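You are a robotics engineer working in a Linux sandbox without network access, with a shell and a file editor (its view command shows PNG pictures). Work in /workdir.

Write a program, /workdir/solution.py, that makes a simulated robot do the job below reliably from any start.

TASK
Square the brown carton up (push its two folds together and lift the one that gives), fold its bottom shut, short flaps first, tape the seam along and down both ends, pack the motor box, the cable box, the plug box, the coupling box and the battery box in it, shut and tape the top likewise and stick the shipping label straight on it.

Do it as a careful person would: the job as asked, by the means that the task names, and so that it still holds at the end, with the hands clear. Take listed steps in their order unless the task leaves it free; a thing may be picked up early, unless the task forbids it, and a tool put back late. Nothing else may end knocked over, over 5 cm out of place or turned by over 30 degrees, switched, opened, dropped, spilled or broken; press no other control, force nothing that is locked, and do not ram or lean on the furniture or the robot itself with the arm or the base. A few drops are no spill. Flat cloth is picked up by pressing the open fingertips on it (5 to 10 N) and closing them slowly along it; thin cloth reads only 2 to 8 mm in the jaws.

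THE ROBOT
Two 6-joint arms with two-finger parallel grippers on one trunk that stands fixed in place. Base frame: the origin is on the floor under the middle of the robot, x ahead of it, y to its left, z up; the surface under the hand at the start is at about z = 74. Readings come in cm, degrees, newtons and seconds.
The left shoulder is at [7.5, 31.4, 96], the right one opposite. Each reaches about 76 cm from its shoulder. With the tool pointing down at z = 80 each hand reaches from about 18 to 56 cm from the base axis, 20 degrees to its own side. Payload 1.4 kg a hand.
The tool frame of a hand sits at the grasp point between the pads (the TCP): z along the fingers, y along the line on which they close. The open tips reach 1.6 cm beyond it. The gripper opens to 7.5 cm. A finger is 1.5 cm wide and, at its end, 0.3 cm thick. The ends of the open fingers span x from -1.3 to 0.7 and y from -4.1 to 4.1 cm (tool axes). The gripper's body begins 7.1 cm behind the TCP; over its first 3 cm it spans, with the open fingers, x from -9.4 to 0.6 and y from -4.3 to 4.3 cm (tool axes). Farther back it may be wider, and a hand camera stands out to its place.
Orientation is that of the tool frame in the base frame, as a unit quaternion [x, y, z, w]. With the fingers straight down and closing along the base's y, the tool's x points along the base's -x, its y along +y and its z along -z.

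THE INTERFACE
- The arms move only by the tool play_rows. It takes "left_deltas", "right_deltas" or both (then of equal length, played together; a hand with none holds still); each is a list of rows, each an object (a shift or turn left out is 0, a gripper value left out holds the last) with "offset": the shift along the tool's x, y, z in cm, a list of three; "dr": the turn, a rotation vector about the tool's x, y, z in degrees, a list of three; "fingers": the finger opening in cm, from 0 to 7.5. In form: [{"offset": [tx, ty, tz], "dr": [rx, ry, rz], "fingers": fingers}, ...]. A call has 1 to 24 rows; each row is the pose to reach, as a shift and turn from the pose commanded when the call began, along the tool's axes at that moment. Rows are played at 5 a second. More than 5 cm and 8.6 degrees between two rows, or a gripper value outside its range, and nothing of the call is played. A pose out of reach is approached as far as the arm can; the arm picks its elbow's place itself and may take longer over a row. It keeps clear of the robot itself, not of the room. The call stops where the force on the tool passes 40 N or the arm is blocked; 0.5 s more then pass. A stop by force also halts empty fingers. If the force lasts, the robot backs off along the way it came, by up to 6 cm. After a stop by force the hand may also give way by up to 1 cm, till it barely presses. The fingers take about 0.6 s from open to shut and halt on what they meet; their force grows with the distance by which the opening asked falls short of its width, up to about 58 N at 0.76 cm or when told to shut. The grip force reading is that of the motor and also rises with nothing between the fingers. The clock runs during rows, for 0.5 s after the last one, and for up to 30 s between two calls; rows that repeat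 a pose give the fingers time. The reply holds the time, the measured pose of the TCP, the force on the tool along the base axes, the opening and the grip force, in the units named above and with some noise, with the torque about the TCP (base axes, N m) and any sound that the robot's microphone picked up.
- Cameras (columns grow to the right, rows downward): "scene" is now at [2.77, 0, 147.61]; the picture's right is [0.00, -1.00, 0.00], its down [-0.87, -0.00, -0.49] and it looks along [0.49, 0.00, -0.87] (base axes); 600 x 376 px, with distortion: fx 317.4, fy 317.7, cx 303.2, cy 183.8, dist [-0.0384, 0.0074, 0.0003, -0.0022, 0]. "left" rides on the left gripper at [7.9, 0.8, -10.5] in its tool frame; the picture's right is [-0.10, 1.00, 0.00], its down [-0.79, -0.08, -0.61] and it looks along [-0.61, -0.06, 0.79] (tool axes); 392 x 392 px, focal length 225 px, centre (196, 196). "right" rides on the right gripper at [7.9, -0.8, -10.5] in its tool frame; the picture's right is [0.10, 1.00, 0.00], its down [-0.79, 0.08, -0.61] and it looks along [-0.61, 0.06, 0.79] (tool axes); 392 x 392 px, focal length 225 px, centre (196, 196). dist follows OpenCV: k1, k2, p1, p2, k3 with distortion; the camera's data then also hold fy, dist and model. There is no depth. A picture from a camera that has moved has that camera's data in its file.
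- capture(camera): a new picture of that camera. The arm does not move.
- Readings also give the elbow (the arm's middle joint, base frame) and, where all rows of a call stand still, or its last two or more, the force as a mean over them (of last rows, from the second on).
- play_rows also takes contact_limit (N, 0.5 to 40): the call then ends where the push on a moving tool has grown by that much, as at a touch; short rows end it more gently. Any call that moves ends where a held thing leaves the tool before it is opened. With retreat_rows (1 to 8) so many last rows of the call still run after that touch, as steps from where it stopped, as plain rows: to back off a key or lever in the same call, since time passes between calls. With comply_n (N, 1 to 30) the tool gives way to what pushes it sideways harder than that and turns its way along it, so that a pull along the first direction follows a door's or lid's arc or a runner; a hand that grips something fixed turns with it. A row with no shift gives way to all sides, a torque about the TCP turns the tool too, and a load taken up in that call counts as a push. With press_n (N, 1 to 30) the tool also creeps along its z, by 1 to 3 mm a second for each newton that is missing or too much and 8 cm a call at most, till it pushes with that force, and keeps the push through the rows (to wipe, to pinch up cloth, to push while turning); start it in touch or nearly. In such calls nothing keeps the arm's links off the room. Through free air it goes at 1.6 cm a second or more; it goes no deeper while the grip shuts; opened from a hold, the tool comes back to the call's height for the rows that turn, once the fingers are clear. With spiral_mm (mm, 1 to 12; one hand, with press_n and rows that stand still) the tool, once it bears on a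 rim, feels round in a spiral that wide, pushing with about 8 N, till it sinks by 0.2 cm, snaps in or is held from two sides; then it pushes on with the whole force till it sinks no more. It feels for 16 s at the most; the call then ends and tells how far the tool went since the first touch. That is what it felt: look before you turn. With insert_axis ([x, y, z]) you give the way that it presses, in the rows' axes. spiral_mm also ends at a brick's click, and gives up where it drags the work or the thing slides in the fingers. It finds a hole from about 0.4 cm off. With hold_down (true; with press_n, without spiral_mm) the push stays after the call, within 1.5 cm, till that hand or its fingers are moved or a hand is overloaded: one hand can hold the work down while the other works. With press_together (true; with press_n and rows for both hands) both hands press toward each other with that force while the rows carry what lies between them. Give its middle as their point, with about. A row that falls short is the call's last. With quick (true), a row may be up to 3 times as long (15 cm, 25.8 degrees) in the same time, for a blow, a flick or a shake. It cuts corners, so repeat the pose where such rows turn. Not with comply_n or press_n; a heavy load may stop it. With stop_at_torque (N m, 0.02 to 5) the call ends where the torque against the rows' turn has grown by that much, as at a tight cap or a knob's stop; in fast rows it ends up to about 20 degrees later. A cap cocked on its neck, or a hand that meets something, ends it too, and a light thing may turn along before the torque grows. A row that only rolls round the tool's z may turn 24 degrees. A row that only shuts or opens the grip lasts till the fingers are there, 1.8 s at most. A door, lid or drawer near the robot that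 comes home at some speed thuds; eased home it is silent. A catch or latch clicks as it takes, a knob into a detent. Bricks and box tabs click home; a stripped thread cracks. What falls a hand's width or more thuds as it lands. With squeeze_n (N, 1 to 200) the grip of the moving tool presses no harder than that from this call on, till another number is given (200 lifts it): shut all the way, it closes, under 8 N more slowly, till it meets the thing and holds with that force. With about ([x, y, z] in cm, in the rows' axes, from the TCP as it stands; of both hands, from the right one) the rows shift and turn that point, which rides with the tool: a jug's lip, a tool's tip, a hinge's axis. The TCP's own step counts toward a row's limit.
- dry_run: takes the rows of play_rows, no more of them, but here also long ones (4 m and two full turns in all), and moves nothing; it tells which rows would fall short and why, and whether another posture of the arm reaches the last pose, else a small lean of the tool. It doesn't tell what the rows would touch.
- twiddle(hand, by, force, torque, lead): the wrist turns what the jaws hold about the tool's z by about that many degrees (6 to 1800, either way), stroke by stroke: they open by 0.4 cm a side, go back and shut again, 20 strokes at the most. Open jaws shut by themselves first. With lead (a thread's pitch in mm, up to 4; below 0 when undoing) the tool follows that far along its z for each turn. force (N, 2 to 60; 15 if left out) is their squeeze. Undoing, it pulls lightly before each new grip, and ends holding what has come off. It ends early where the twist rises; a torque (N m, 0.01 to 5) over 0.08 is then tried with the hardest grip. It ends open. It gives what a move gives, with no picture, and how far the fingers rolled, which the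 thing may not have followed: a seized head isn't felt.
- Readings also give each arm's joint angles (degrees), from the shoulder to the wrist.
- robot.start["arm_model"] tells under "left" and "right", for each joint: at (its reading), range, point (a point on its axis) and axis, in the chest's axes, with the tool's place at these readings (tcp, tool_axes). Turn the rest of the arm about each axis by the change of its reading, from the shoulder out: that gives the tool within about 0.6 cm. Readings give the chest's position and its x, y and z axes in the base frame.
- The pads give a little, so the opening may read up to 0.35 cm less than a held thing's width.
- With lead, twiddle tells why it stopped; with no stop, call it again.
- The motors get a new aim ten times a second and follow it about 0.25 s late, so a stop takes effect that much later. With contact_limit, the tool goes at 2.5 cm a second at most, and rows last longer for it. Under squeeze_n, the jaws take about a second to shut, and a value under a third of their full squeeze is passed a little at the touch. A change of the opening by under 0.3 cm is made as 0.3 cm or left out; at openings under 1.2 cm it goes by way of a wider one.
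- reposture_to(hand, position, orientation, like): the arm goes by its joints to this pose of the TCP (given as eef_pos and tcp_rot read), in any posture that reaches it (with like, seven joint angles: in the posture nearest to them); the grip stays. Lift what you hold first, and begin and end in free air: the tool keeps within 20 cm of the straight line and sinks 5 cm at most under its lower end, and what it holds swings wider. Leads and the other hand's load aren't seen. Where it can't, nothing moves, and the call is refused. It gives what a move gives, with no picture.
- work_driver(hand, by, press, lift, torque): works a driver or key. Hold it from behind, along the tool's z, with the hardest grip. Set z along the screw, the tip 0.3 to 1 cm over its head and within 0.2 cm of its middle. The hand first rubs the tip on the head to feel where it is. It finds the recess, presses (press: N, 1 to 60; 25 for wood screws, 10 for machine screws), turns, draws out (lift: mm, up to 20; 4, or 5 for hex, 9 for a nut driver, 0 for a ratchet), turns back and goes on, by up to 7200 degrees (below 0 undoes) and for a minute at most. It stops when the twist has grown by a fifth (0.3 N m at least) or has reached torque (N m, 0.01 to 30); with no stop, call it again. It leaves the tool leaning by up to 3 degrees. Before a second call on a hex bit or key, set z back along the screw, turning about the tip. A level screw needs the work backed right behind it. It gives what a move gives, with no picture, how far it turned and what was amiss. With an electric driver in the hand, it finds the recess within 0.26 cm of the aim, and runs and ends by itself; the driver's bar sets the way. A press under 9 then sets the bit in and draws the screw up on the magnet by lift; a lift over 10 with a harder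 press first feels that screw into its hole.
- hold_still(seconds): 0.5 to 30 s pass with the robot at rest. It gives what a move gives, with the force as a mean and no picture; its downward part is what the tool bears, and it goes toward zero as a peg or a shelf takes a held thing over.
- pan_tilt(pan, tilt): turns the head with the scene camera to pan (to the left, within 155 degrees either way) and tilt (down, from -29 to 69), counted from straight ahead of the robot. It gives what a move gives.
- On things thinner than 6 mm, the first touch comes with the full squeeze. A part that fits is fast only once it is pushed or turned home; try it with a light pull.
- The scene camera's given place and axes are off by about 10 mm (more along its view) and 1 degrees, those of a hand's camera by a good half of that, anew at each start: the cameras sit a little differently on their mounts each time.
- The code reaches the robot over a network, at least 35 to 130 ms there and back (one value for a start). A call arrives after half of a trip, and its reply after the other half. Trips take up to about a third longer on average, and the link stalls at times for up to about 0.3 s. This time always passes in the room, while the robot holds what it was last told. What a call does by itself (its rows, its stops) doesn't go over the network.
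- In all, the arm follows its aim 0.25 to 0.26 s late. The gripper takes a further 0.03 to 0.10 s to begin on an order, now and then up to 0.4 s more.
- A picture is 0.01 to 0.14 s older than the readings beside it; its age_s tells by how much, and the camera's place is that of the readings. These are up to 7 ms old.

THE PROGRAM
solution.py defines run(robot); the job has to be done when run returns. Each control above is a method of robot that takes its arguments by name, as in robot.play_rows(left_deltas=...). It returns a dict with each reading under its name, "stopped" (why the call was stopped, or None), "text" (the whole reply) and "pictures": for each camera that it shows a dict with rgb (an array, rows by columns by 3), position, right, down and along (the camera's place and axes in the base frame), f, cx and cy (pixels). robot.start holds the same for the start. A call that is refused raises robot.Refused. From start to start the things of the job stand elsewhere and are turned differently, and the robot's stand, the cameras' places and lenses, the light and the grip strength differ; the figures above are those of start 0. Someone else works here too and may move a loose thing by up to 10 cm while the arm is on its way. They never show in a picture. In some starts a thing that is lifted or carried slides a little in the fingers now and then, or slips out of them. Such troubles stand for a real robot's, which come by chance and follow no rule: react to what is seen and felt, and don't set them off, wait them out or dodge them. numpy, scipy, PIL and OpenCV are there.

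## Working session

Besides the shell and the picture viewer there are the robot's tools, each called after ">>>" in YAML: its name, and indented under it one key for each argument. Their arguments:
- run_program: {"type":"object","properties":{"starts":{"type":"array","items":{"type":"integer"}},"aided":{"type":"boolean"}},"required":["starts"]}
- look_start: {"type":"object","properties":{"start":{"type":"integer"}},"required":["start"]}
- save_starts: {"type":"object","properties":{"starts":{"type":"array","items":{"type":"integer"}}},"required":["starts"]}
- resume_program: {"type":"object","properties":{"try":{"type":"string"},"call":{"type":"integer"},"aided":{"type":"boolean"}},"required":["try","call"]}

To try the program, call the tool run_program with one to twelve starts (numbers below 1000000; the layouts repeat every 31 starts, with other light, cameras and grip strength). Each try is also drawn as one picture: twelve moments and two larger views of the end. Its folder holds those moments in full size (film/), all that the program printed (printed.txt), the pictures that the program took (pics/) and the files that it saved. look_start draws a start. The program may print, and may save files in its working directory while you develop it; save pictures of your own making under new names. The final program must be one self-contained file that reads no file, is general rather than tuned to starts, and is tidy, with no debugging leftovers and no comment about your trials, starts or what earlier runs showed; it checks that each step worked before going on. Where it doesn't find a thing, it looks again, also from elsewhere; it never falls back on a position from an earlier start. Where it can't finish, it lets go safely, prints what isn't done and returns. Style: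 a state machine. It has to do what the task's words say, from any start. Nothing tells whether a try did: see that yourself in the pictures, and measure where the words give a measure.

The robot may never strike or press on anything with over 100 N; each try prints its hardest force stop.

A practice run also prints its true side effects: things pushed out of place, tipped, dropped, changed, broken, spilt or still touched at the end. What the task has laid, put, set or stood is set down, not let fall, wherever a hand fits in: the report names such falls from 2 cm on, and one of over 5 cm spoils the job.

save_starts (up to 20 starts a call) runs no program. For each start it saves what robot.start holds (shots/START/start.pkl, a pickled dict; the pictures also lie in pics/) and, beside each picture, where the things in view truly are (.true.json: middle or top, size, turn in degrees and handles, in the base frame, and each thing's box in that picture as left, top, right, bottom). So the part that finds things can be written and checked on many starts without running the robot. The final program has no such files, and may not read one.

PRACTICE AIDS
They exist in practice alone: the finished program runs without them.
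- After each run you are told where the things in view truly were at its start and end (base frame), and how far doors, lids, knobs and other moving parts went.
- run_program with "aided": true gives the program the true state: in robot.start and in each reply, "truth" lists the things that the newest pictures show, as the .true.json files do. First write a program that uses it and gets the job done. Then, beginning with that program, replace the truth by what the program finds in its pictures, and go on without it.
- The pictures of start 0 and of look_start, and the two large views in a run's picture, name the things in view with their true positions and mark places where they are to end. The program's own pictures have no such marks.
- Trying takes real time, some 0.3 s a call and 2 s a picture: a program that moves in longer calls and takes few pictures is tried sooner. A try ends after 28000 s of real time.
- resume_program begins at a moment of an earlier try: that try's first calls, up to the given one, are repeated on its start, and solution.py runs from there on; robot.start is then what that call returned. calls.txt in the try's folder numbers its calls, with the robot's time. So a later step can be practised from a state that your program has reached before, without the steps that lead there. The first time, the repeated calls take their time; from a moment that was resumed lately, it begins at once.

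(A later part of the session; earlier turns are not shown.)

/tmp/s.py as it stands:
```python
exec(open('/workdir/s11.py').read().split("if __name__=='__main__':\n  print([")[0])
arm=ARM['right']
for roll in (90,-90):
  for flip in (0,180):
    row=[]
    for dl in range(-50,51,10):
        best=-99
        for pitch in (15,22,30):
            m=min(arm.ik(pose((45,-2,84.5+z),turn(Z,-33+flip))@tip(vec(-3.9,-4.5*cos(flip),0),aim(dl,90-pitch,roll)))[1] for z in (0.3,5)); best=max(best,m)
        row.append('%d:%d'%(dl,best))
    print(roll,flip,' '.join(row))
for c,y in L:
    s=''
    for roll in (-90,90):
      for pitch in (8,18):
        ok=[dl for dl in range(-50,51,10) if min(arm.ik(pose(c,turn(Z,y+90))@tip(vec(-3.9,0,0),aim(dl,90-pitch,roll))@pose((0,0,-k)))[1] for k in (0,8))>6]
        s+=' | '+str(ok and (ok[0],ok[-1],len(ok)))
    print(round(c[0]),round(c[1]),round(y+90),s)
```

```bash
cd /workdir && cat ed.py && cat build.sh && cat new/dev.py && ls runs | tail -15
```

```text
def sub(f,a,b):
    f='/workdir/new/%s.py'%f; s=open(f).read(); assert s.count(a)==1,(f,a,s.count(a)); open(f,'w').write(s.replace(a,b))
def cut(f,a,b,new):
    f='/workdir/new/%s.py'%f; s=open(f).read(); assert s.count(a)==1,(f,a,s.count(a)); i=s.index(a); j=s.index(b,i+1) if b else len(s); open(f,'w').write(s[:i]+new+s[j:])
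#!/bin/bash
# ./build.sh [dev [STOP_STATE [MAXFAIL [extra.py]]]]
cd /workdir; cat new/{kin,room,see,model,rig,eyes,bench,job}.py > solution.py
if [ "$1" = dev ]; then echo "STOP = '$2'; MAXFAIL = ${3:-2}" >> solution.py; cat new/dev.py $4 >> solution.py; fi
python3 -m py_compile solution.py && wc -l solution.py


# ---- development only ----
import pickle, glob, io, time, traceback
np.set_printoptions(precision=1, suppress=True, linewidth=170)
import builtins
def print(*a, **k):
    s = ' '.join(str(x) for x in a)
    with open('log.txt', 'a') as f: f.write(s + '\n')
    if s[0] == '[': builtins.print(s.split(' cpu')[0].replace(' t=', '/')[1:].replace('] ', ' '), end='; ')
    elif s[0] != ' ' or '!!' in s: builtins.print(s)
class Proxy:
    def __init__(s, robot):
        s._r, s.n, s.t, s.truth, s.last = robot, 0, robot.start.get('time_s', 0), {}, robot.start
    def __getattr__(s, k):
        f = getattr(s._r, k)
        if k in ('start', 'Refused'): return f
        def call(**a):
            try: r = f(**a)
            except s._r.Refused as e:
                print('   !! after call', s.n, k, 'refused:', str(e)[:200]); raise
            s.n += 1
            s.t = r.get('time_s', s.t)
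            if 'left_force' in r: s.last = r
            if r.get('pictures'): s.truth = {t['name']: t for t in r.get('truth') or []}
            if r.get('stopped'): print('   !! call', s.n, 'stopped:', r['stopped'])
            if any('out of reach' in k for k in r): print('   !! call', s.n, 'short', {h: (vec(*r[h + '_joint angles']).round(), vec(*r[h + '_eef_pos'])) for h in HANDS if h + '_deltas' in a})
            h = str(r.get('heard', ''))
            if h.replace('rip', '').replace('snap', '').strip(', '): print('   !! call', s.n, 'heard', h[:80])
            return r
        return call
class Pick(pickle.Pickler):
    def persistent_id(s, o):
        if isinstance(o, Proxy): return 'robot'
        if isinstance(o, type) and o.__name__ in ('Job', 'Bench', 'Rig', 'Room', 'Eyes', 'Arm'): return o.__name__
def dump(job):
    b = io.BytesIO(); Pick(b, 4).dump(job); return b.getvalue()
def undump(data, robot):
    class U(pickle.Unpickler):
        def persistent_load(s, k): return robot if k == 'robot' else globals()[k]
    return U(io.BytesIO(data)).load()
def key(r): return np.array([r['time_s'] / 3, *r['left_joint angles'], *r['right_joint angles']])
def checkpoint(job, tag):
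    job.rig.wait(0.5); r = job.rig.robot
    with open('log3.pkl', 'ab') as f: pickle.dump((key(r.last), r.n, dump(job)), f)
    print('[%d t=%.0f] %s' % (r.n, r.t, tag), flush=True)
def restore(robot):
    best = (0.25, None)
    for p in sorted(glob.glob('/workdir/runs/*/log3.pkl'))[::-1][:40]:
        with open(p, 'rb') as f:
            while True:
                try: k, n, data = pickle.load(f)
                except EOFError: break
                d = np.abs(k - key(robot.start)).max()
                if d < best[0] - 1e-9: best = (d, n, data)
    robot.n = best[1]
    with open('log3.pkl', 'ab') as f: pickle.dump((key(robot.start), *best[1:]), f)
    return undump(best[2], robot)
def true_carton(T):
    th = 90; B = 'brown carton '
    for s in ('left', 'right', 'back'):
        if B + s + ' wall' in T: th = T[B + s + ' wall']['now']; th = 180 - th if s == 'back' else th
    d, n = vec(-cos(th), sin(th), 0), vec(sin(th), cos(th), 0)
    a, b = [], []
    for s, w in {'front': -8.5 * d - 0.15 * Y, 'back': 8.5 * d + 0.15 * Y, 'left': 12 * X + 0.17 * n, 'right': -12 * X - 0.17 * n}.items():
        k = B + s + ' wall' if s != 'front' else B[:-1]
        if k in T: a.append(w); b.append(T[k]['centre'])
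        for e, sg in (('top', 1), ('bottom', -1)):
            k = B + s + ' ' + e + ' flap'
            if k in T: a.append(w + Z * sg * (4.7 if s in ('left', 'right') else 5.1)); b.append(T[k]['pivot'])
    a, b = np.array(a), np.array(b, float)
    if len(a) < 3 or np.linalg.svd(a - a.mean(0))[1][1] < 1: return None, th
    R = Rot.align_vectors(b - b.mean(0), a - a.mean(0))[0].as_matrix()
    return pose(b.mean(0) - R @ a.mean(0), R), th
def diff(b, name):
    T = b.rig.robot.truth
    if name == 'carton':
        F, th = true_carton(T); C = b.frame(); s = 'carton %s' % b.carton.round(0).astype(int)
        if F is not None: s += ' e%s %.0f tilt%.0f th%.0f' % (C[:3, 3] - F[:3, 3], wrap(bearing(C[:3, 0]) - bearing(F[:3, 0]), 180), np.degrees(np.arccos(np.abs(F[2, :3]).max().clip(0, 1))), th)
        return s + ' ' + ' '.join('%s%.0f' % (''.join(w[0] for w in n.split()[2:4]), t['now']) for n, t in sorted(T.items()) if n.endswith('flap') and abs(t['now']) > 4)
    t = T.get({'gun': 'red tape gun', 'label': 'shipping label'}.get(name, name + ' box')); P = b.place[name]
    s = '%s(%.0f %.0f %.0f)' % (name[:4], *P[:2, 3], bearing(P[:3, 0]))
    return s + ('e(%.1f %.1f %.1f %.0f)' % (*(P[:3, 3] - t['centre']), wrap(bearing(P[:3, 0]) - t['yaw'], 90)) if t else '')
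SCORES = []; _match = match
def match(*a):
    r = _match(*a); SCORES.append(r[0]); return r
_spot = Bench.spot
def spot(b, pic, name, anywhere=True):
    ok = _spot(b, pic, name, anywhere); hand = pic.hand is not None
    s = (diff(b, name) if ok else name + ' UNSEEN') + ' q%.2f' % max(SCORES or [0]); SCORES.clear()
    last = globals().setdefault('LAST', {})
    now = (ok, hand, (b.carton[:3] if name == 'carton' else b.place[name][:2, 3]) if ok else 0)
    if name not in last or last[name][:2] != now[:2] or np.abs(last[name][2] - now[2]).max() > 0.5 or name == 'carton' and anywhere:
        print('   %d%s %s' % (b.rig.robot.n, 'H' if hand else 's', s))
    last[name] = now
    with open('sights.pkl', 'ab') as f: pickle.dump((b.rig.robot.n, name, ok, pic.T, b.stance, b.carton, dict(b.place)), f)
    return ok
Bench.spot = spot
_held = Eyes.held
def held(e, hand, name, grip):
    g = _held(e, hand, name, grip)
    print('   %d held' % e.rig.robot.n, name, '-' if g is None else '%s %s' % ((inv(g) @ grip)[:3, 3], rotvec((inv(g) @ grip)[:3, :3])), 'q%.2f' % max(SCORES)); SCORES.clear()
    return g
Eyes.held = held
def show(g, tag='', hands=HANDS):
    print('   %d' % g.robot.n, tag, ' | '.join('%s %s lag%s F%s' % (h[0], apply(g.now[h], g.point[h]), g.lag(h), vec(*g.robot.last[h + '_force']).round()) for h in hands))
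def run(robot):
    robot = Proxy(robot)
    job = restore(robot) if robot.t > 0 else Job(robot)
    globals().get('patch', lambda job: None)(job)
    step = Job.step
    class Stop(Exception): pass
    def stepped(job):
        checkpoint(job, job.state + ' cpu%.0f' % time.process_time())
        if job.state == STOP or sum(int(v) for k, v in job.failures.items() if k != "true_up") >= before + MAXFAIL: raise Stop
        step(job)
    before = sum(int(v) for k, v in job.failures.items() if k != "true_up")
    Job.step = stepped
    try: job.run()
    except Stop: pass
_play = Rig.play
def play(g, commands, fingers=None, **o):
    _play(g, commands, fingers, **o)
    with open('moves.pkl', 'ab') as f:
        for h, c in commands.items(): pickle.dump(dict(n=g.robot.n, h=h, rows=np.array(c), motors=g.motors[h], goal=g.goal[h], angles=g.angles[h], slack=g.slack[h], trim=g.trim[h], push=g.push[h], load=g.load[h][0], lag=g.lag(h), F=g.robot.last[h + '_force']), f)
Rig.play = play
_taped = Eyes.taped
def taped(e, pic, points, across):
    blue = sample(pic.tint[..., 1], pic.project(points[:, None] + np.outer((-5.5, 5.5, -1.2, 0, 1.2), across)))
    print('   %d taped' % e.rig.robot.n, (100 * (blue[:, :2].min(1) - blue[:, 2:].min(1))).round())
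    return _taped(e, pic, points, across)
Eyes.taped = taped
_stuck = Job.stuck_label
def stuck(j):
    L = _stuck(j); T = j.rig.robot.truth; t = T.get('shipping label'); F = true_carton(T)[0]
    print('   %d label' % j.rig.robot.n, None if L is None else (L[:2, 3], round(bearing(L[:3, 0]), 1)), 'q%.2f' % max(SCORES or [0]), t and F is not None and (apply(inv(F), vec(*t['centre'])), round(wrap(t['yaw'] - bearing(F[:3, 0]), 90), 1))); SCORES.clear()
    return L
Job.stuck_label = stuck
136_start43
136_start78
137_start40
138_start62
138_start63
138_start64
138_start65
138_start66
138_start67
138_start68
138_start69
138_start70
138_start78
139_start78
140_start78
```

```bash
cd /workdir && sed -n 1,400p new/job.py
```

```text
def flap_path(C, flap, keys, angles, force, along=0):
    """Poses and pushes that fold a flap through these angles.

    keys give, for some angles, the fingertips' distance from the hinge and their heading, lean and roll."""
    out, distance, hinge = FLAPS[flap]
    poses, pushes = [], []
    for angle in angles:
        r, heading, lean, roll = (np.interp(angle, [key[0] for key in keys], column) for column in np.array(keys).T[1:])
        face = out * cos(angle) + Z * sin(angle)
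        p = out * distance + Z * hinge + r * (Z * cos(angle) - out * sin(angle)) + 0.25 * face + along * X
        poses.append(C @ tip(p, aim(heading, lean, roll)))
        pushes.append(-C[:3, :3] @ face * force * np.clip(angle / 20 + 0.15, 0, 1))
    return poses, pushes


def box_grip(size, lean, offset, heading=0):
    """The tool's pose in a box's frame."""
    depth = min(0.7 + 0.02 * lean, size[2] - 2.1)
    return pose(turn(Z, heading) @ vec(offset, 0, size[2] / 2 - depth), aim(heading, lean))


def box_grips(size, leans):
    """The grips that fit a box, each with its width."""
    return [(box_grip(size, lean, offset, 90 * k), size[1 - k % 2]) for k in range(4) if size[1 - k % 2] < 6.1
            for lean in leans for offset in {0, -max(size[k % 2] / 2 - 2.5, 0)}]


def gun_grip(lean, along, depth, heading):
    """The tool's pose in the gun's frame, on the handle, with the fingers leaning toward the nose."""
    R = turn(Y, -lean) @ aim(heading, 0)
    return pose(vec(along, HANDLE[1], 0) + R[:, 2] * depth, R)


class Job:
    """The state machine. A state is a method that does one step, checks it and gives the next state."""
    STATES = {"calibrate": "measure the cameras and the arms", "survey": "find the things",
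              "stage_gun": "lay the tape gun ready", "clear": "make room for the carton", "slide": "slide the flat carton to its place",
              "square": "square the carton up", "turn_over": "stand the carton bottom up", "true_up": "make its corners square",
              "bottom_short": "fold the bottom's short flaps", "bottom_long": "fold the bottom's long flaps", "tape_bottom": "tape the bottom",
              "turn_upright": "turn the carton upright", "pack": "pack the boxes",
              "top_short": "fold the top's short flaps", "top_long": "fold the top's long flaps", "tape_top": "tape the top",
              "label": "stick the label on", "rub_label": "rub the label down", "return_gun": "put the tape gun back"}
    TRIES = 6

    # Where the carton is worked on (x, y, yaw).
    OPENING, ACROSS, TAPING, PACKING, LABELLING = (41, 0, 2), (42, 0, -90), (45, -2, -33), (42.5, 0, -34), (48, 3, 25)
    TAPING_GRIP = gun_grip(15, -5.3, 1.2, 180)
    GUN_GRIPS = [gun_grip(lean, along, 0.6, heading) for lean, along, heading in
                 ((0, -6.5, 0), (0, -6.5, 180), (20, -6, 0), (-20, -7.5, 180), (35, -5.5, 0), (-33, -9, 180), (48, -5.5, 0), (-45, -12, 180))]

    # Corner angle, push, right tip below its fold, left tip up its wall, and the hands' leans.
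    SQUARING = [(5, 9, 0, 0, 56, 0), (8, 14, 0, 0, 56, 0), (15, 19, 0, 0, 56, 0), (22, 9, 0, 0, 54, 0), (32, 6, 0, 0, 50, 0),
                (45, 4, 0.5, 0, 46, 0), (60, 3, 1.5, 0, 44, 0), (75, 3, 2.5, 0, 40, 0), (80, 2, 2.5, 1.5, 38, 0), (90, 2, 2.5, 2, 40, 0),
                (105, 3, 3, 4, 52, 10), (120, 3, 3, 5, 62, 20), (137, 6, 3, 6, 68, 25), (120, 1, 3, 5, 62, 20), (100, 0, 3, 5, 62, 10)]

    # A box's place in the carton (x, y), its tilt toward the middle as it goes in, and the lean and offset of its grip.
    SLOTS = {"motor": (-3.6, 4.9, 17, 8, 4.1), "cable": (-4.7, -4.4, 15, 4, 3.6), "plug": (7.3, 5.1, 20, 33, -1.3),
             "coupling": (3.7, -3.5, 13, 20, 0), "battery": (8.4, -4.3, 20, 39, -0.7)}

    def __init__(self, robot):
        self.bench = Bench(robot)
        self.rig, self.eyes, self.room = self.bench.rig, self.bench.eyes, self.bench.room
        self.gun_home = self.gun_ready = None
        self.packed = []
        self.state, self.failures = "calibrate", collections.Counter()

    def run(self):
        while self.state != "done":
            self.step()
            if self.failures[self.state] >= self.TRIES:
                names = list(self.STATES)
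                print("Not done:", "; ".join(self.STATES[name] for name in names[names.index(self.state):]))
                return
        print("The carton is packed, taped and labelled.")

    def step(self):
        try:
            if self.bench.hold:
                self.bench.let_go()
            self.state = getattr(self, self.state)()
        except Trouble as trouble:
            print("Could not %s: %s." % (self.STATES[self.state], trouble))
            self.failures[self.state] += 1
            for _ in range(3):
                with contextlib.suppress(Trouble):
                    self.bench.let_go()
                    break

    # Making ready

    def calibrate(self):
        self.room.things["unknown"] = [block(pose((60, 0, TABLE + 4)), (90, 130, 8)), block(pose((80, 0, TABLE + 16)), (28, 130, 32))]
        self.rig.park()
        self.bench.note_carton(self.eyes.calibrate(), "lying")
        return "survey"

    def survey(self):
        self.eyes.surroundings(self.eyes.capture("scene"))
        self.bench.look("gun", "label", *BOXES)
        del self.room.things["unknown"]
        return "stage_gun"

    def site(self):
        """Balls that cover the room which the carton and the hands need until the carton stands."""
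        frames, ways = self.sliding()
        sheet = np.array([(x, y, 2, 2.5) for x in np.linspace(-12.5, 12.5, 8) for y in np.linspace(-28.5, 12, 13)])
        hands = [self.lane(paths[h], 0, h, 0.7) for paths in (ways, self.squaring(*self.OPENING, 0)[0]) for h in HANDS]
        return np.vstack([placed(F, sheet) for F in frames] + hands + [(*self.PACKING[:2], TABLE, 19)])

    def elbow_room(self, name, T, site):
        """The gap from a thing at T to the site, and its least gap to another thing or the table's edge."""
        blocks = self.bench.blocks(name, T)
        points = corners(blocks[:1] if name == "gun" else blocks)[0]
        balls = GUN_BALLS if name == "gun" else box_balls(self.eyes.size[name])
        others = leeway(placed(T, balls), self.room.blocks(("table", "trunk", "carton", name)))
        return leeway(site, blocks), min(others, min(map(self.eyes.inside_table, points)) + 1)

    def stage_gun(self):
        """Turn the gun so that the right hand can take it as it must for taping."""
        bench = self.bench
        bench.look("gun", "carton")
        site = self.site()

        def merit(G):
            free, apart = self.elbow_room("gun", G, site)
            if min(free, apart) < 0:
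                return min(free, apart) - 200
            poses = [back(G @ grip, way) for grip in (self.GUN_GRIPS[0], self.TAPING_GRIP) for way in (0, 7)]
            return self.rig.rate("right", poses, 5.5, ["gun"]) + 3 * min(free, 2) + 3 * min(apart, 4)
        self.gun_ready = max((flat(x, y, yaw, GUN_HEIGHT) for x in range(28, 53, 3) for y in range(-55, -30, 3) for yaw in range(35, 80, 10)), key=merit)
        self.move_gun(self.gun_ready, 3, 12)
        return "clear"

    def gun_way(self, goal):
        """How to take the gun, its grip then, and where to lay it: at its goal or, if no one grip serves both places, part of the way round.

        A far gun is taken with the fingers tilted about its handle, and turns with them as they shut."""
        def rate(T):
            return min(self.rig.rate("right", [T, back(T, 7)], 5.5, ["gun"]), 12)
        ways = [(rate(self.bench.place["gun"] @ taking) - 0.1 * i - abs(tilt) / 4, taking, grip) for i, grip in enumerate(self.GUN_GRIPS)
                for tilt in (0, -24, 24) for taking in [pose(HANDLE, turn(X, tilt)) @ pose(-HANDLE) @ grip]]
        stops = [flat(x, y, bearing(goal[:3, 0]) + off, GUN_HEIGHT) for off in (0, -40, 40, -80, 80, -120, 120) for x in (38, 44, 32) for y in (-45, -52, -38)]
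        for G in [goal] + [G for G in stops if leeway(placed(G, GUN_BALLS), self.room.blocks(("table", "gun"))) > 1]:
            for merit, taking, grip in sorted(ways, key=first, reverse=True):
                if merit > -6 and rate(G @ grip) > 3:
                    return taking, grip, G
        raise Trouble("the gun cannot be got at")

    def move_gun(self, goal, *tolerance):
        bench = self.bench
        for _ in range(4):
            bench.look("gun")
            if self.gun_home is not None and near(bench.place["gun"], goal, *tolerance):
                return
            taking, grip, stop = self.gun_way(goal)
            bench.pick("right", "gun", taking, 2.1, 200)
            bench.carry("right", "gun", grip, bench.hold[3])
            if self.gun_home is None:
                self.gun_home = bench.hold[3]
            bench.put(stop)
        raise Trouble("the gun does not lie as it is put")

    def clear(self):
        """Move the boxes that lie where the carton is made, or that it would cut off from the left arm."""
        bench = self.bench
        bench.look("carton")
        site = self.site()
        needed = [name for name in BOXES if self.elbow_room(name, bench.place[name], site)[0] < 0]
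        far = [name for name in BOXES if self.distance(name) > 55 or bench.place[name][1, 3] < 22]
        if self.rearrange({*needed, *far}, BOXES, site):
            self.failures["clear"] += 0.2
            return "clear"
        if needed:
            raise Trouble("the %s box cannot be got at" % needed[0])
        return "square" if self.laid_out() else "slide"

    def distance(self, name):
        return np.linalg.norm((self.bench.place[name][:3, 3] - self.rig.arm["left"].base)[:2])

    def rearrange(self, astray, loose, site):
        """Move one of the boxes astray, or a loose one that lies in the hand's lane to them. Tells whether there was a way to."""
        place, lanes, drawings = self.bench.place, {}, {}
        for name in sorted(astray, key=self.distance):
            grips = self.grips(name, [name]) or self.grips(name, BOXES)
            if grips:
                lanes[name] = self.lane([back(place[name] @ grips[0][0], way) for way in (0, 3.5, 7)], 7.5)
            elif drawing := self.drawing(name):
                path, route = drawings[name] = drawing
                lanes[name] = np.vstack([self.lane(path, 0)] + [placed(B, box_balls(self.eyes.size[name]), 1.2) for B in route[1:]])
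        for name in sorted(loose, key=self.distance):
            others = [lane for other, lane in lanes.items() if other != name]
            if name in astray or any(self.elbow_room(name, place[name], lane)[0] < 0 for lane in others):
                if self.restage(name, np.vstack([site] + others)):
                    return True
        for name, (path, route) in drawings.items():
            if leeway(lanes[name], self.room.blocks(("table", "trunk", "carton", name))) > -0.9:
                self.draw_in(name, path, route[-1])
                return True
        return any(self.restage(name, site) for name in sorted(astray, key=self.distance))

    def lane(self, path, opening, hand="left", swell=1.0):
        centres, radii = self.room.balls(hand, np.array([self.rig.solve(hand, T) for T in path]), opening)
        return np.vstack([np.column_stack([row, radii + swell]) for row in centres])

    def packing_grip(self, name, B):
        """How well a box at B can be taken as it must be for its slot when its turn comes, and its frame the better way round."""
        size, gone = self.eyes.size[name], list(BOXES)[:list(BOXES).index(name) + 1]
        grip = box_grip(size, *self.SLOTS[name][3:])
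        frames = [B @ flat(0, 0, yaw, 0) for yaw in (0, 180)]
        rates = [self.rig.rate("left", [F @ grip, back(F @ grip, 7)], min(size[1] + 3.3, 7.5), gone) for F in frames]
        return max(rates), frames[int(np.argmax(rates))], grip

    def rate_grip(self, B, grip, width, skip):
        T = B @ grip
        return self.rig.rate("left", [T, back(T, 7), up(back(T, 2), 3)], min(width + 3.3, 7.5), skip)

    def spare_reach(self, name, B):
        return max(self.rig.arm["left"].ik(B @ grip)[1] for grip, _ in box_grips(self.eyes.size[name], (15, 30, 40)))

    def grips(self, name, skip):
        """The grips with which a box can be taken where it lies, each with its width, the best first."""
        arm, B = self.rig.arm["left"], self.bench.place[name]
        farther = pose(1.5 * unit(B[:3, 3] - arm.base)) @ B
        grips = [grip for grip in box_grips(self.eyes.size[name], (-30, -15, 0, 15, 30, 40, 45)) if arm.ik(farther @ grip[0])[1] > 0]
        rated = [(self.rate_grip(B, *grip, skip), grip) for grip in grips]
        return [grip for rate, grip in sorted(rated, key=lambda r: 2 * np.linalg.norm(r[1][0][:2, 3]) - r[0]) if rate > 5]

    def restage(self, name, site):
        """Set a box down where it is out of the way and can be taken for packing. Tells whether there was a way to."""
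        bench, base = self.bench, self.rig.arm["left"].base
        grips, spots = self.grips(name, [name])[:6], []
        for r, angle, yaw in itertools.product(range(21, 55, 3), range(-8, 66, 6), range(-60, 91, 30)) if grips else ():
            S = box_pose((*(base + turn(Z, angle) @ (r * X))[:2], angle + yaw), self.eyes.size[name])
            free, apart = self.elbow_room(name, S, site)
            if free > 1.2 and apart > 1.5 and S[1, 3] > 24:
                rate = self.packing_grip(name, S)[0]
                spots.append((min(rate, 20) / 3 + min(apart, 5) + 0.5 * min(free, 3) - abs(yaw) / 45 - gap(bench.place[name], S)[0] / 25, rate, S))
        for _, rate, S in sorted(spots, key=lambda spot: -spot[0]):
            for (grip, width), yaw in itertools.product(grips, (0, 180)) if rate > 8 else ():
                if self.rate_grip(S @ flat(0, 0, yaw, 0), grip, width, [name]) > 8:
                    bench.pick("left", name, grip, width, 35)
                    bench.regauge((3, 25))
                    bench.put(S @ flat(0, 0, yaw, 0))
                    return True
        return False

    def route(self, name, veer, steps):
        """The poses of a box that is drawn toward the left arm, veering for the first steps, till it can be gripped or meets the carton."""
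        route, points = [self.bench.place[name]], box_balls(self.eyes.size[name])[:, :3]
        least = min(distances(apply(route[0], points), self.room.things["carton"]).min() - 0.1, 1.3)
        while len(route) < 3 or len(route) < 14 and self.spare_reach(name, route[-1]) < 16:
            heading = bearing(route[-1][:3, 3] - self.rig.arm["left"].base) + veer * (len(route) <= steps)
            B = pose(turn(Z, heading) @ X * -2) @ route[-1]
            if distances(apply(B, points), self.room.things["carton"]).min() < least:
                break
            route.append(B)
        return route

    def drawing(self, name):
        """How a finger hooked over its edge draws a far box nearer, or a box at the trunk away from it: the hand's poses and the box's."""
        rig, size, B = self.rig, self.eyes.size[name], self.bench.place[name]
        if self.distance(name) > 35:
            routes = [(self.route(name, veer, steps), veer) for veer, steps in [(0, 0), *itertools.product((-20, -40, -55), (2, 4, 7, 13))]]
            route, veer = max(routes, key=lambda r: min(self.spare_reach(name, r[0][-1]), 16) - len(r[0]) + r[1] / 30)
            behind, hands = bearing(B[:3, 3] - rig.arm["left"].base), [(45, 0), *itertools.product((55, 62, 68), (90, -90))]
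        else:
            route, veer = [pose(way * X) @ B for way in (0, 2, 4, 6)], 0
            behind, hands = 180, [(lean, roll) for lean in (35, 45, 55) for roll in (0, 180)]

        def hook(off, aside, lean, roll):
            d = turn(Z, behind + off) @ X
            start, run = aside * np.cross(Z, d) @ B[:3, :2], d @ B[:3, :2]
            edge = ((vec(*size[:2]) / 2 - start * np.sign(run)) / (np.abs(run) + 1e-6)).min()
            p = aside * np.cross(Z, d) + d * (edge + 0.7) + Z * (size[2] / 2 - 0.7 * cos(lean) / sin(lean))
            points = [B[:3, 3] + 3 * Z - d, B[:3, 3] + Z] + [T[:3, 3] for T in route] + [route[-1][:3, 3] + 4 * Z]
            path = [tip(p + point, aim(behind + off, lean, roll)) for point in points]
            rates = [min(rig.rate("left", path, 0, skip), 14) for skip in (BOXES, [name])]
            return rates[0] > 2, rates[0] + 0.3 * rates[1] - 2 * abs(aside) - lean / 5 - abs(off - veer / 2) / 10, path
        fit, _, path = max((hook(off, aside, *hand) for off in (0, -15, 15, -30) for aside in (0, -1, 1, -1.8, 1.8) for hand in hands),
                           key=lambda hook: hook[:2])
        return (path, route) if fit and len(route) > 1 else None

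    def draw_in(self, name, path, goal):
        bench, rig = self.bench, self.rig
        before = bench.place[name]
        rig.reach({"left": path[0]}, {"left": 0})
        bench.confirm("left", name)
        path = [bench.place[name] @ inv(before) @ T for T in path]
        rig.follow({"left": path[1:2]})
        rig.settle("left")
        rig.follow({"left": path[2:]}, step=1, push={"left": [-3 * Z] * (len(path) - 3) + [NONE]})
        bench.note(name, goal)

    # Making the carton

    def laid_out(self):
        return self.bench.carton[3] > 10 or near(flat(*self.bench.carton[:3]), flat(*self.OPENING), 2.5, 6)

    def sliding(self):
        """The frames of the flat carton on the way to its place, and the poses of the hands that lead it by its folds."""
        frames = [blend(flat(*self.bench.carton[:3]), flat(*self.OPENING), t) for t in np.linspace(0, 1, 4)]
        keys = [(frames[0], 2, 5), (frames[0], 2, 1.2), (frames[0], 2, 0.1), *((F, 0, 0.1) for F in frames), (frames[-1], 1, 0.2), (frames[-1], 2, 4)]

        def way(h, along, pitch):
            R = turn(Y, -pitch) @ aim(0, 0)
            path = [F @ tip((along, SIDE[h] * (20.9 + clear) - 8.5, z + 0.7 * abs(sin(pitch))), R) for F, clear, z in keys]
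            return min(self.rig.rate(h, path, 0, ["table", "carton", "gun", *BOXES]), 16) - abs(pitch) / 3 - abs(along) / 4, path
        options = [{h: max((way(h, along, pitch) for pitch in range(-20, 31, 10)), key=first) for h in HANDS} for along in (0, -8, 8)]
        ways = max(options, key=lambda ways: min(map(first, ways.values())))
        return frames, {h: ways[h][1] for h in HANDS}

    def slide(self):
        """Bring the flat carton to where both hands lie right for squaring it."""
        bench, rig = self.bench, self.rig
        frames, ways = self.sliding()
        self.failures["slide"] += 0.5
        bench.approach({h: ways[h][0] for h in HANDS}, dict.fromkeys(HANDS, 0))
        rig.follow({h: ways[h][1:2] for h in HANDS})
        rig.settle(*HANDS)
        pushes = {h: [-3 * Z] + [-5 * SIDE[h] * F[:3, 1] - 2.5 * Z for F in frames] + [NONE] * 2 for h in HANDS}
        rig.follow({h: ways[h][2:] for h in HANDS}, step=0.7, deg=2, push=pushes)
        bench.note_carton((*self.OPENING, bench.carton[3]))
        return "clear"

    def squaring(self, x, y, yaw, corner):
        """Poses and pushes for the hands that open the carton and bend it past square.

        The left fingertip is planted on the table and the carton is pushed up to it: any higher, it would press the fold shut."""
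        F = flat(x, y, yaw) @ pose(0.9 * Y)
        keys = [key for key in self.SQUARING if key[0] > corner + 2 or key[0] > 90]
        poses, pushes = ({h: [] for h in HANDS} for _ in range(2))
        for angle, force, depth, rise, *leans in [(corner if corner > 10 else 0, 4, *keys[0][2:])] + keys:
            r = 17 - depth * (angle > 90)
            left = vec(0, 12.3 - rise * cos(angle), 0.1 + rise * sin(angle))
            right = vec(0, -11.8 - r * cos(angle) - 0.15 * depth, max(r * sin(angle) - depth * (angle <= 90) - 0.3, 0.1))
            push = F[:3, :3] @ unit(right - left) * force
            poses["left"].append(F @ tip(left, aim(-90, leans[0], -90)))
            poses["right"].append(F @ tip(right, aim(90, leans[1], 90)))
            pushes["left"].append(push - np.interp(angle, (22, 60), (7, 2)) * (rise == 0) * Z)
            pushes["right"].append(-push - 2 * (angle == 0) * Z)
        for h in HANDS:
            out, (wide, down) = F[:3, 1] * SIDE[h], (0, 7) if h == "left" and corner < 70 else (2.4, 1.5)
            poses[h] = [pose(wide * out + z * Z) @ poses[h][0] for z in (5, 1.2, 0)] + poses[h] + [pose(7 * out + 2 * Z) @ poses[h][-1]]
            pushes[h] = [NONE, NONE, -down * Z] + pushes[h] + [NONE]
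        return poses, pushes

    def square(self):
        """Push the folds together, lift the right one, and bend the walls past square so that they stay."""
        bench, rig = self.bench, self.rig
        bench.look("carton")
        if not self.laid_out():
            return "clear"
        poses, pushes = self.squaring(*bench.carton)

        def go(part, step=1.2):
            """Gives the distance between the fingertips."""
            rig.follow({h: poses[h][part] for h in HANDS}, step=step, deg=4, push={h: pushes[h][part] for h in HANDS}, most_give=20)
            return np.linalg.norm(apply(rig.now["left"], TIP) - apply(rig.now["right"], TIP))
        bench.approach({h: poses[h][0] for h in HANDS}, dict.fromkeys(HANDS, 0))
        go(slice(1, 2))
        rig.settle(*HANDS)
        span = go(slice(2, 4), 0.35)
        if bench.carton[3] < 10:
            if rig.lag("left")[2] > 0.6 or span - go(slice(4, -10), 0.7) < 1.3:
                go(slice(3, 1, -1))
                raise Trouble("its folds do not give")
            go(slice(-10, -3))
        else:
            go(slice(4, -3))
        rig.wait(3)
        go(slice(-3, None))
        bench.note_carton((*bench.carton[:3], 87))
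        bench.look("carton")
        if not 78 < bench.carton[3] < 102:
            raise Trouble("its corners stand at %.0f degrees" % bench.carton[3])
        return "turn_over"

    def clamping(self, half, stations, cant=0.0):
        """Poses and pushes that lead the carton between the backs of two fingers, and how well the arms can take them.

        A station gives the point midway between the fingers, the direction of the left one from there, and their spin about that line.
        Canted, each finger touches with one corner of its tip, so that the carton is free to swing. A steeper finger would slip."""
        start, stop = stations[0], stations[-1]
        weight = sum(WEIGHT[name] for name in self.packed)
        squeeze, lift = 8 + 0.4 * weight, 0.45 * weight
        keys = ([(start[0] + 3 * Z, *start[1:], 3, 0, 0), (*start, 1.5, 0, 0), (*start, 0, 0, 0), (*start, 0, squeeze, 0)]
                + [(*station, 0, squeeze, lift) for station in stations[1:-1]] + [(*stop, 0, squeeze, 0), (*stop, 0.3, 0, 0), (*stop, 4, 0, 0)])

        def way(h, angle):
            poses, pushes = [], []
            for p, line, spin, clear, inward, upward in keys:
                out = SIDE[h] * line
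                R = turn(line, angle + spin) @ tool(np.cross(line, Z) * cos(31) - out * sin(31), -Z - cant * out)
                poses.append(tip(p + out * (half + clear) - 0.55 * np.sign(cant) * R[:, 0], R))
                pushes.append(upward * Z - inward * out)
            return self.rig.rate(h, poses, 0, ["carton", *self.packed]), poses, pushes
        ways = {h: max((way(h, angle) for angle in range(0, 160, 5)), key=first) for h in HANDS}
        return min(w[0] for w in ways.values()), ways
```

```bash
cd /workdir && sed -n 400,761p new/job.py
```

```text
        return min(w[0] for w in ways.values()), ways

    def clamp(self, rate, ways):
        rig = self.rig
        if rate < -15:
            raise Trouble("the hands cannot get at the carton's sides")
        self.bench.approach({h: ways[h][1][0] for h in HANDS}, dict.fromkeys(HANDS, 0))
        rig.follow({h: ways[h][1][1:2] for h in HANDS})
        rig.settle(*HANDS)
        for part, step in ((slice(2, 6), 0.5), (slice(6, -2), 0.6), (slice(-2, None), 1.5)):
            rig.follow({h: ways[h][1][part] for h in HANDS}, step=step, deg=2, push={h: ways[h][2][part] for h in HANDS})
            rig.wait(1.5)

    def swing(self, half, start, stop, foot, ahead):
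        """Lift the carton off its middle, so that its weight swings it over, and tip it down over the edge that hangs lowest.

        start and stop are stations. That edge ends foot behind the point held; it is first put down farther ahead than that."""
        way, height = np.cross(stop[1], Z), stop[0][2] - TABLE
        arc = [stop[0] + way * (ahead - foot + foot * cos(t) - height * sin(t)) + Z * (foot * sin(t) + height * (cos(t) - 1) + 0.1)
               for t in np.linspace(bearing((height, foot)) - 3, 0, 6)]
        top = vec(*stop[0][:2], TABLE + 21.5)
        rise = [(start[0] * (1 - t) + top * t, *start[1:]) for t in (0, 0.5, 1)]
        self.clamp(*self.clamping(half, rise + [(p, *stop[1:]) for p in [vec(*arc[0][:2], top[2]), *arc, stop[0]]], 0.2))

    def move_carton(self, place, skew=15):
        """Bring the standing carton to its place, held by its long or its short walls as the arms can, and give its frame.

        Lifted, it also loses a skew. After a failure it is placed more exactly."""
        bench = self.bench

        def plan(C, E, half, line, share):
            frames = [C] + [up(blend(C, E, t), 0.4) for t in np.linspace(0, 1, 5)] + [E]
            clamping = self.clamping(half, [(apply(F, 2 * Z), F[:3, :3] @ line, 0) for F in frames])
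            return clamping[0] + 30 * share * (clamping[0] > 0), clamping, E
        for ease in (0.6 if self.failures[self.state] >= 1 and self.state != "pack" else 1, 1, 1.2, 1.4, 1.6):
            C, D = bench.look("carton"), standing(place, bench.stance)
            if near(C, D, 1.5 * ease, 5 * ease) and abs(bench.carton[3] - 90) < skew * ease:
                return C
            holds = (8.9, turn(Z, 90 - bench.carton[3]) @ Y), (12.3, -X)
            _, clamping, E = max((plan(C, blend(C, D, share), *hold, share) for share in (1, 0.75, 0.5) for hold in holds), key=first)
            self.clamp(*clamping)
            bench.note_carton((*E[:2, 3], bearing(E[:3, 0]), 90, *bench.carton[4:]))
        raise Trouble("the carton does not come to its place")

    def turn_over(self):
        """The left finger takes hold a little lower than the right, so that their squeeze props the carton open."""
        bench = self.bench
        C = bench.look("carton")
        self.swing(12.4, (apply(C, -2.6 * Z), unit(C[:3, 0] - 0.02 * Z), 0), (vec(*self.ACROSS[:2], MIDDLE["bottom up"] + 2.8), Y, 0), 8.7, 0)
        bench.note_carton((*self.ACROSS, 90, *OPEN), "bottom up")
        return "bottom_short"

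    def true_up(self):
        """Take a standing carton that has sheared by its short flaps, and bend its walls past square once more."""
        bench, rig = self.bench, self.rig
        bench.look("carton")
        self.failures["true_up"] += 1
        start, past = bench.carton[:4], 90 + 42 * np.sign(90 - bench.carton[3])
        keys = [start * (1 - t) + vec(*self.ACROSS[:2], past - 180, past) * t for t in np.linspace(0, 1, 6)] + [vec(*self.ACROSS, 90)]

        def way(h, lean):
            path = [pose(apply(standing(key, bench.stance), (-12.05 * SIDE[h], 0, 10)), aim(key[2] + 180 - key[3], lean)) for key in keys]
            path = [up(path[0], 7), path[0], *(up(T, 0.6) for T in path[1:]), path[-1], up(path[-1], 7)]
            return rig.rate(h, path, 4, ["carton"]), path
        paths = {h: max((way(h, lean) for lean in range(20, 61, 5)), key=first)[1] for h in HANDS}

        def go(part, opening):
            rig.follow({h: paths[h][part] for h in HANDS}, step=0.8, deg=3)
            for h in HANDS:
                rig.grip(h, opening, 6, squeeze_n=200)
        bench.approach({h: paths[h][0] for h in HANDS}, dict.fromkeys(HANDS, 4))
        go(slice(1, 2), 0)
        go(slice(2, -3), 0)
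        go(slice(-3, -1), 4)
        go(slice(-1, None), 4)
        bench.note_carton((*keys[-1], *bench.carton[4:]))
        return "bottom_short"

    def fold(self, C, work, angles, force):
        """Lead flaps through these angles; work gives each hand's flap, its keys and the place along it."""
        paths = {h: flap_path(C, flap, keys, angles, force, along) for h, (flap, keys, along) in work.items()}
        self.rig.follow({h: path[0] for h, path in paths.items()}, step=1.1 if force else 2, push={h: path[1] for h, path in paths.items()})

    def before_flaps(self, C, work):
        """Bring the fingers to the outside of standing flaps."""
        goals = {h: pose(3 * C[:3, :3] @ FLAPS[flap][0]) @ flap_path(C, flap, keys, [-3], 0, along)[0][0] for h, (flap, keys, along) in work.items()}
        self.bench.approach(goals, dict.fromkeys(work, 0))

    def check_folded(self, work, most=2.5):
        for h, (flap, _, _) in work.items():
            if np.linalg.norm(self.rig.lag(h)) > most:
                raise Trouble("the %s flap does not give" % flap)

    def crease(self, C, work, angle, force, rest):
        """Fold two flaps that face each other to this angle, hold them so that the creases set, and let them come back to rest."""
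        self.before_flaps(C, work)
        self.fold(C, work, np.linspace(-3, angle, 12), force)
        self.check_folded(work)
        self.rig.wait(4)
        self.leave_flaps(C, work, angle, rest)

    def leave_flaps(self, C, work, angle, rest):
        self.fold(C, work, np.linspace(angle, rest - 25, 5), 0)
        self.rig.follow({h: [up(back(self.rig.aimed(h), 3), 1.5)] for h in work})
        self.bench.note_flaps(**{flap: rest for flap, _, _ in work.values()})

    def bottom_short(self):
        """The fingers begin with their backs, which grip: between their slippery ends the carton would fold up again."""
        self.bench.look("carton")
        if abs(self.bench.carton[3] - 90) > 8 and max(self.bench.carton[5::2]) < 25 and self.failures["true_up"] < 3:
            return "true_up"
        C = self.move_carton(self.ACROSS, 5.5)
        keys = np.array([(0, 7.3, 36, 50, -41), (20, 7.3, 48, 36, -23), (40, 7, 67, 26, 0), (95, 5.5, 0, 33, 0), (150, 5.5, 0, 15, 0)])
        self.crease(C, {"left": ("near", keys, 0), "right": ("far", keys * (1, 1, -1, 1, -1) + (0, 0, 180, 0, 0), 0)}, 154, 3, 92)
        return "bottom_long"

    def bottom_long(self):
        C = self.move_carton(self.TAPING)
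        work = {h: (h, [(0, 7, heading, 60, 0), (90, 7, heading, 42, 0)], 0) for h, heading in (("left", -50), ("right", 90))}
        self.crease(C, work, 92, 5, 54)
        return "tape_bottom"

    def tape(self):
        """Run the gun up the far end, along the seam and down the near end, while the left hand holds the flaps and the carton."""
        bench, rig = self.bench, self.rig
        if self.failures[self.state]:
            with contextlib.suppress(Trouble):
                return self.check_tape()
        self.move_gun(self.gun_ready, 3, 12)
        self.move_carton(self.TAPING)
        bench.pick("right", "gun", self.TAPING_GRIP, 2.1, 200)
        top, drift = up(bench.frame(), LID), np.zeros(3)

        def gun_at(x, z, pitch):
            R = np.column_stack([vec(-cos(pitch), 0, -sin(pitch)), vec(sin(pitch), 0, -cos(pitch)), -Y])
            return top @ pose(vec(x, 0, z) - drift - R @ ROLLER, R) @ bench.hold[2]

        def roll(*keys):
            """A key gives the roller's place along the seam and over the top, the gun's pitch, and the push along and up. Gives the height reached."""
            rig.follow({"right": [gun_at(*key[:3]) for key in keys]}, step=1, deg=3,
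                       push={"right": [top[:3, :3] @ vec(key[3], 0, key[4]) for key in keys]})
            _, aside, height = apply(inv(top) @ rig.now["right"], rig.point["right"])
            drift[1] = np.clip(drift[1] + 0.6 * aside, -1, 1)
            return height

        def left_at(x, y, z, heading, lean):
            return top @ tip((x, y, z), aim(heading, lean))
        bench.approach({"right": gun_at(17, -4, 92), "left": left_at(-7, 0, 8, 0, 35)}, {"left": 7.5})
        bench.regauge((1.5, 10))
        rig.follow({"left": [left_at(-7, 0, z, 0, 35) for z in (4, 0.1, 0)]}, step=1, push={"left": [NONE, -8 * Z, -14 * Z]})
        if rig.lag("left")[2] > 1.5:
            raise Trouble("the flaps do not lie flat")
        bench.note_flaps(**dict(zip(FLAPS, SHUT)))
        roll((15, -5.3, 92, 0, 0))
        rig.settle("right")
        roll((13.6, -5.3, 92, 0, 0), (13.5, -5.3, 92, -7, 0), (13.5, -1.7, 92, -7, 0.7))
        roll((13.5, -1.5, 92, -1.5, 0.7), (13.4, 1.2, 93, -1, 0.7), (12, 1.6, 95, -0.5, 0))
        if abs(roll((11.7, 1.15, 96, -0.5, -7), (8, 1.15, 100, -1, -8), (2, 1.15, 100, -1, -8)) - 1.15) > 1.5:
            raise Trouble("the roller does not run on the seam")
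        rig.follow({"left": [left_at(-7, y, z, 0, 35) for y, z in ((0, 0), (0, 5), (14, 7))]}, step=2, fingers={"left": 7.5})
        roll((-4, 1.15, 120, -1, -8))
        roll((-10.5, 1.15, 148, -1, -7))
        rig.travel({"left": left_at(0.5, 7, 4, -62, 62)}, {"left": 0})
        rig.follow({"left": [left_at(1, 3, z, -65, 62) for z in (1.5, 0.2, 0)]}, step=1, push={"left": [NONE, NONE, -14 * Z]})
        roll((-11.5, 1.15, 150, -1, -6))
        if not any(roll((-13, 0.8, 150, -0.7 * pull, -3)) < 0.6 for pull in range(1, 7)):
            raise Trouble("the roller does not come over the edge")
        roll((-13.7, -1.2, 150, 0.5, -1), (-13.5, -1.6, 150, 7, -0.5))
        roll((-13.5, -5.1, 150, 8, -0.7))
        roll((-13.5, -5.1, 150, 0, 0), (-16.5, -5, 144, 0, 0))
        rig.follow({"right": [pose(-3 * top[:3, 1]) @ gun_at(-22.3, -4, 121)]}, step=1, deg=3)
        rig.follow({"left": [left_at(1, 3, 0, -65, 62), left_at(0.5, 7, 5, -62, 62)]})
        rig.park("left")
        bench.put(self.gun_ready)
        self.check_tape()

    def check_tape(self):
        bench, eyes = self.bench, self.eyes
        top = up(bench.look("carton"), LID)
        if not eyes.taped(eyes.capture("scene"), apply(top, np.outer(range(-10, 11, 2), X)), top[:3, 1]):
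            raise Trouble("the tape does not cover the whole seam")
        bench.note_flaps(**dict(zip(FLAPS, SHUT)))
        for hand, end in (("left", "near"), ("right", "far")):
            out, distance, _ = FLAPS[end]
            points = apply(top, [out * (distance + 0.2) - depth * Z for depth in (1.3, 2.5, 3.7)])
            if not any(eyes.taped(pic, points, top[:3, 1]) for pic in eyes.views(hand, points[1], 3, top[:3, :3] @ out)):
                raise Trouble("there is no tape down the %s end" % end)

    def tape_bottom(self):
        self.tape()
        return "turn_upright"

    def turn_upright(self):
        bench = self.bench
        C = bench.look("carton")
        D = standing(self.PACKING, "upright")
        self.swing(8.9, (apply(C, (-2.6, 0, -3.2)), C[:3, 1], 0), (apply(D, (2.6, 0, 3.2)), D[:3, 1], 30), 14.8, 3)
        bench.note_carton((*self.PACKING, 90, *OPEN), "upright")
        bench.look("carton")
        return "pack"

    # Packing and closing

    def way_in(self, slot, grip, opening):
        """Poses of the hand, from over the carton down to a slot, that keep it and the box clear of walls and flaps."""
        arm, C = self.rig.arm["left"], self.bench.frame()
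        gaps = self.rig.gauge("left", opening)
        moves = list(itertools.product((-1.5, 0, 1.5), (-1.5, 0, 1.5), (-8, -4, 0, 4), (-5, 0, 5)))
        path = [up(slot @ grip, 2.5), up(slot @ grip, 5)]
        for _ in range(6):
            T = path[-1]
            poses = [pose(T[:3, 3] + C[:3, :3] @ vec(x, y, 2.8), turn(C[:3, 1], pitch) @ turn(C[:3, 0], side) @ T[:3, :3]) for x, y, pitch, side in moves]
            Q, margins = zip(*(arm.ik(T) for T in poses))
            merit = np.minimum(np.minimum(gaps(np.array(Q)).min((1, 2)), np.array(margins) / 6), 2.5) - np.abs(moves) @ (0.03, 0.03, 0.01, 0.01)
            path.append(poses[int(np.argmax(merit))])
        return path[::-1]

    def pack(self):
        """Put the next box in."""
        bench, rig = self.bench, self.rig
        name = next(name for name in BOXES if name not in self.packed)
        C = self.move_carton(self.PACKING)
        if name not in bench.seen:
            bench.look(name)
        if np.all(np.abs(apply(inv(C), bench.place[name][:3, 3])[:2]) < (12, 8.5)):
            return self.note_packed(name, bench.place.pop(name))
        rate, bench.place[name], grip = self.packing_grip(name, bench.place[name])
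        if rate < 6:
            if not self.rearrange([name], BOXES.keys() - self.packed, np.array([(*self.PACKING[:2], TABLE, 21)])):
                raise Trouble("the %s box cannot be got at" % name)
            self.failures["pack"] += 0.2
            return "pack"
        size, (x, y, tilt, _, _) = self.eyes.size[name], self.SLOTS[name]
        edge = vec(0, -np.sign(y) * size[1] / 2, -size[2] / 2)
        slot = pose((x, y + edge[1], FLOOR), turn(X, tilt * np.sign(y))) @ pose(-edge)
        bench.pick("left", name, grip, size[1], 35)
        bench.approach({"left": self.way_in(C @ slot, grip, size[1])[0]}, {})
        path = self.way_in(C @ slot, bench.regauge((1.3, 14)), size[1])
        try:
            rig.follow({"left": path[:-1]})
            rig.settle("left")
            bench.lower(C @ slot)
        finally:
            rig.follow({"left": [T for T in path[::-1] if T[2, 3] > rig.now["left"][2, 3]] or path[:1]}, step=2)
        return self.note_packed(name, C @ pose((x, y, FLOOR + size[2] / 2)))

    def note_packed(self, name, B):
        self.packed.append(name)
        self.room.things[name] = [block(B, self.eyes.size[name])]
        return "pack" if len(self.packed) < len(BOXES) else "top_short"

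    def top_short(self):
        C = self.move_carton(self.PACKING)
        work = {"left": ("near", [(0, 6.5, 0, 60, 0), (80, 6, 0, 45, 0), (118, 6, 0, 35, 0)], 0),
                "right": ("far", [(0, 7, 105, 40, 90), (60, 6, 105, 20, 90), (118, 6, 105, 10, 90)], 0)}
        self.crease(C, work, 116, 3.5, 69)
        return "top_long"

    def top_long(self):
        """The left hand holds both short flaps down, with its fingertips and its camera's housing, till the right flap lies over them."""
        bench, rig = self.bench, self.rig
        C = bench.look("carton")
        right, left = ({h: (h, [(0, 7.5, heading, 65, 0), (90, 7, heading, 45, 0)], along)} for h, heading, along in (("right", 90, 5), ("left", -50, -1)))

        def brace(z, y=3.6):
            return C @ tip((7.8, y, z), aim(0, 49, 5))
        bench.approach({"left": brace(12.7)}, {"left": 0})
        rig.carry("left", point=vec(3, 0, -3))
        rig.follow({"left": [brace(8.7)]}, step=1)
        rig.settle("left")
        rig.follow({"left": [brace(4.7), brace(2.5), brace(2.5)]}, step=1, push={"left": [-3 * Z, -9 * Z, -13 * Z]})
        self.before_flaps(C, right)
        self.fold(C, right, (-3, 8, 20, 35, 48, 60), 7.5)
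        self.check_folded(right)
        rig.follow({"left": [brace(3.7), brace(8.7), brace(14.7, 6.6)]})
        rig.carry("left")
        self.fold(C, right, (70, 80, 90), 7)
        rig.press({"right": -12 * Z})
        bench.note_flaps(right=90, far=90, near=90)
        self.before_flaps(C, left)
        self.fold(C, left, (-3, 8, 20, 35, 50, 65, 80, 91), 7.5)
        self.check_folded(left)
        rig.press(dict.fromkeys(HANDS, -10 * Z))
        rig.wait(3)
        self.leave_flaps(C, {**left, **right}, 91, 52)
        return "tape_top"

    def tape_top(self):
        self.tape()
        return "label"

    def stuck_label(self):
        """The pose of the label in the frame of the carton's top, if it lies there."""
        top = up(self.bench.look("carton"), LID)
        guesses = [(*apply(top, (x, y, 0))[:2], bearing(top[:3, 0])) for x in (0, -3, 3) for y in (-3.7, 0)]
        L = self.eyes.label(self.eyes.capture("scene"), guesses, height=top[2, 3])
        return None if L is None else inv(top) @ L

    def rub(self, top, *points, force=5):
        """Stroke the label with the left fingertips through these points (x, y, z on the carton's top), pressing where z is 0."""
        self.rig.follow({"left": [top @ tip(p, aim(-90, 42)) for p in points]}, step=1.2, push={"left": [-force * Z * (p[2] == 0) for p in points]})

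    def label(self):
        """Draw the label off its feeder by its free end, lay it beside the seam and tack its far half down."""
        bench, rig = self.bench, self.rig
        if self.failures["label"] and self.stuck_label() is not None:
            return "rub_label"
        self.move_carton(self.LABELLING)
        bench.look("carton", "label")

        def grip(heading, roll):
            return tip((-3.7, 0, 0.2), aim(heading, 68, roll))

        def taking(*hold):
            return [bench.place["label"] @ pose((-way, 0, 0.8 * rise)) @ grip(*hold) for way, rise in ((5, 1), (0, 0), (2, 2), (8, 8))]

        def laying(heading, roll):
            points = (-3, 9), (-3, 4.5), (-3.6, 2.5), (-3.9, 0.8), (-6, 1), (-9, 1.5), (-9, 4)
            return [bench.frame() @ tip((x, -3.7, LID + z), aim(heading, 72, roll)) for x, z in points]
        hold = max(itertools.product(range(-20, 25, 5), (-90, 90)),
                   key=lambda hold: rig.rate("right", taking(*hold) + laying(*hold), 0, ["label", "carton"]) - 0.5 * abs(hold[0]))
        bench.pick("right", "label", grip(*hold), 0, 200, vec(-5, 0, 0.8))
        rig.follow({"right": taking(*hold)[2:]}, step=1)
        rig.carry("right", [(0, 0, z, 4) for z in (4, 8)])
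        try:
            bench.approach({"right": laying(*hold)[0]}, {})
        except Trouble:
            bench.look("carton")
            rig.reach({"right": laying(*hold)[0]})
        path, top = laying(*hold), up(bench.frame(), LID)
        rig.follow({"right": path[1:4]}, step=0.7)
        rig.carry("right")
        rig.travel({"left": top @ tip((4.5, -3.7, 4), aim(-90, 42))}, {"left": 0})
        self.rub(top, (4.5, -3.7, 0.5), (4.5, -3.7, 0), (0.5, -3.7, 0), force=6)
        rig.grip("right", 1.2)
        rig.follow({"right": path[4:]}, step=0.8)
        self.rub(top, (0.5, -3.7, 0.01), (0.5, -3.7, 3))
        if self.stuck_label() is None:
            raise Trouble("it is not to be seen on the carton")
        return "rub_label"

    def rub_label(self):
        L = self.stuck_label()
        if L is None:
            raise Trouble("it is not to be seen on the carton")
        top = up(self.bench.frame(), LID)
        x, y = L[:2, 3]
        self.bench.approach({"left": top @ tip((x, y, 4), aim(-90, 42))}, {"left": 0})
        for aside, end in itertools.product((0, -2.6, 2.6), (-5, 5)):
            self.rub(top, (x, y + aside, 1.5), (x, y + aside, 0), (x + end, y + aside, 0), (x + end, y + aside, 1.5))
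        L = self.stuck_label()
        if L is None or abs(bearing(L[:3, 0])) > 8 or np.any(np.abs(corners([block(L, LABEL)])[0, :, :2]) > (12.6, 9.3)):
            print("The label does not lie straight on the carton's top.")
        return "return_gun"

    def return_gun(self):
        self.move_gun(self.gun_home, 2.5, 15)
        return "done"


def run(robot):
    Job(robot).run()
```

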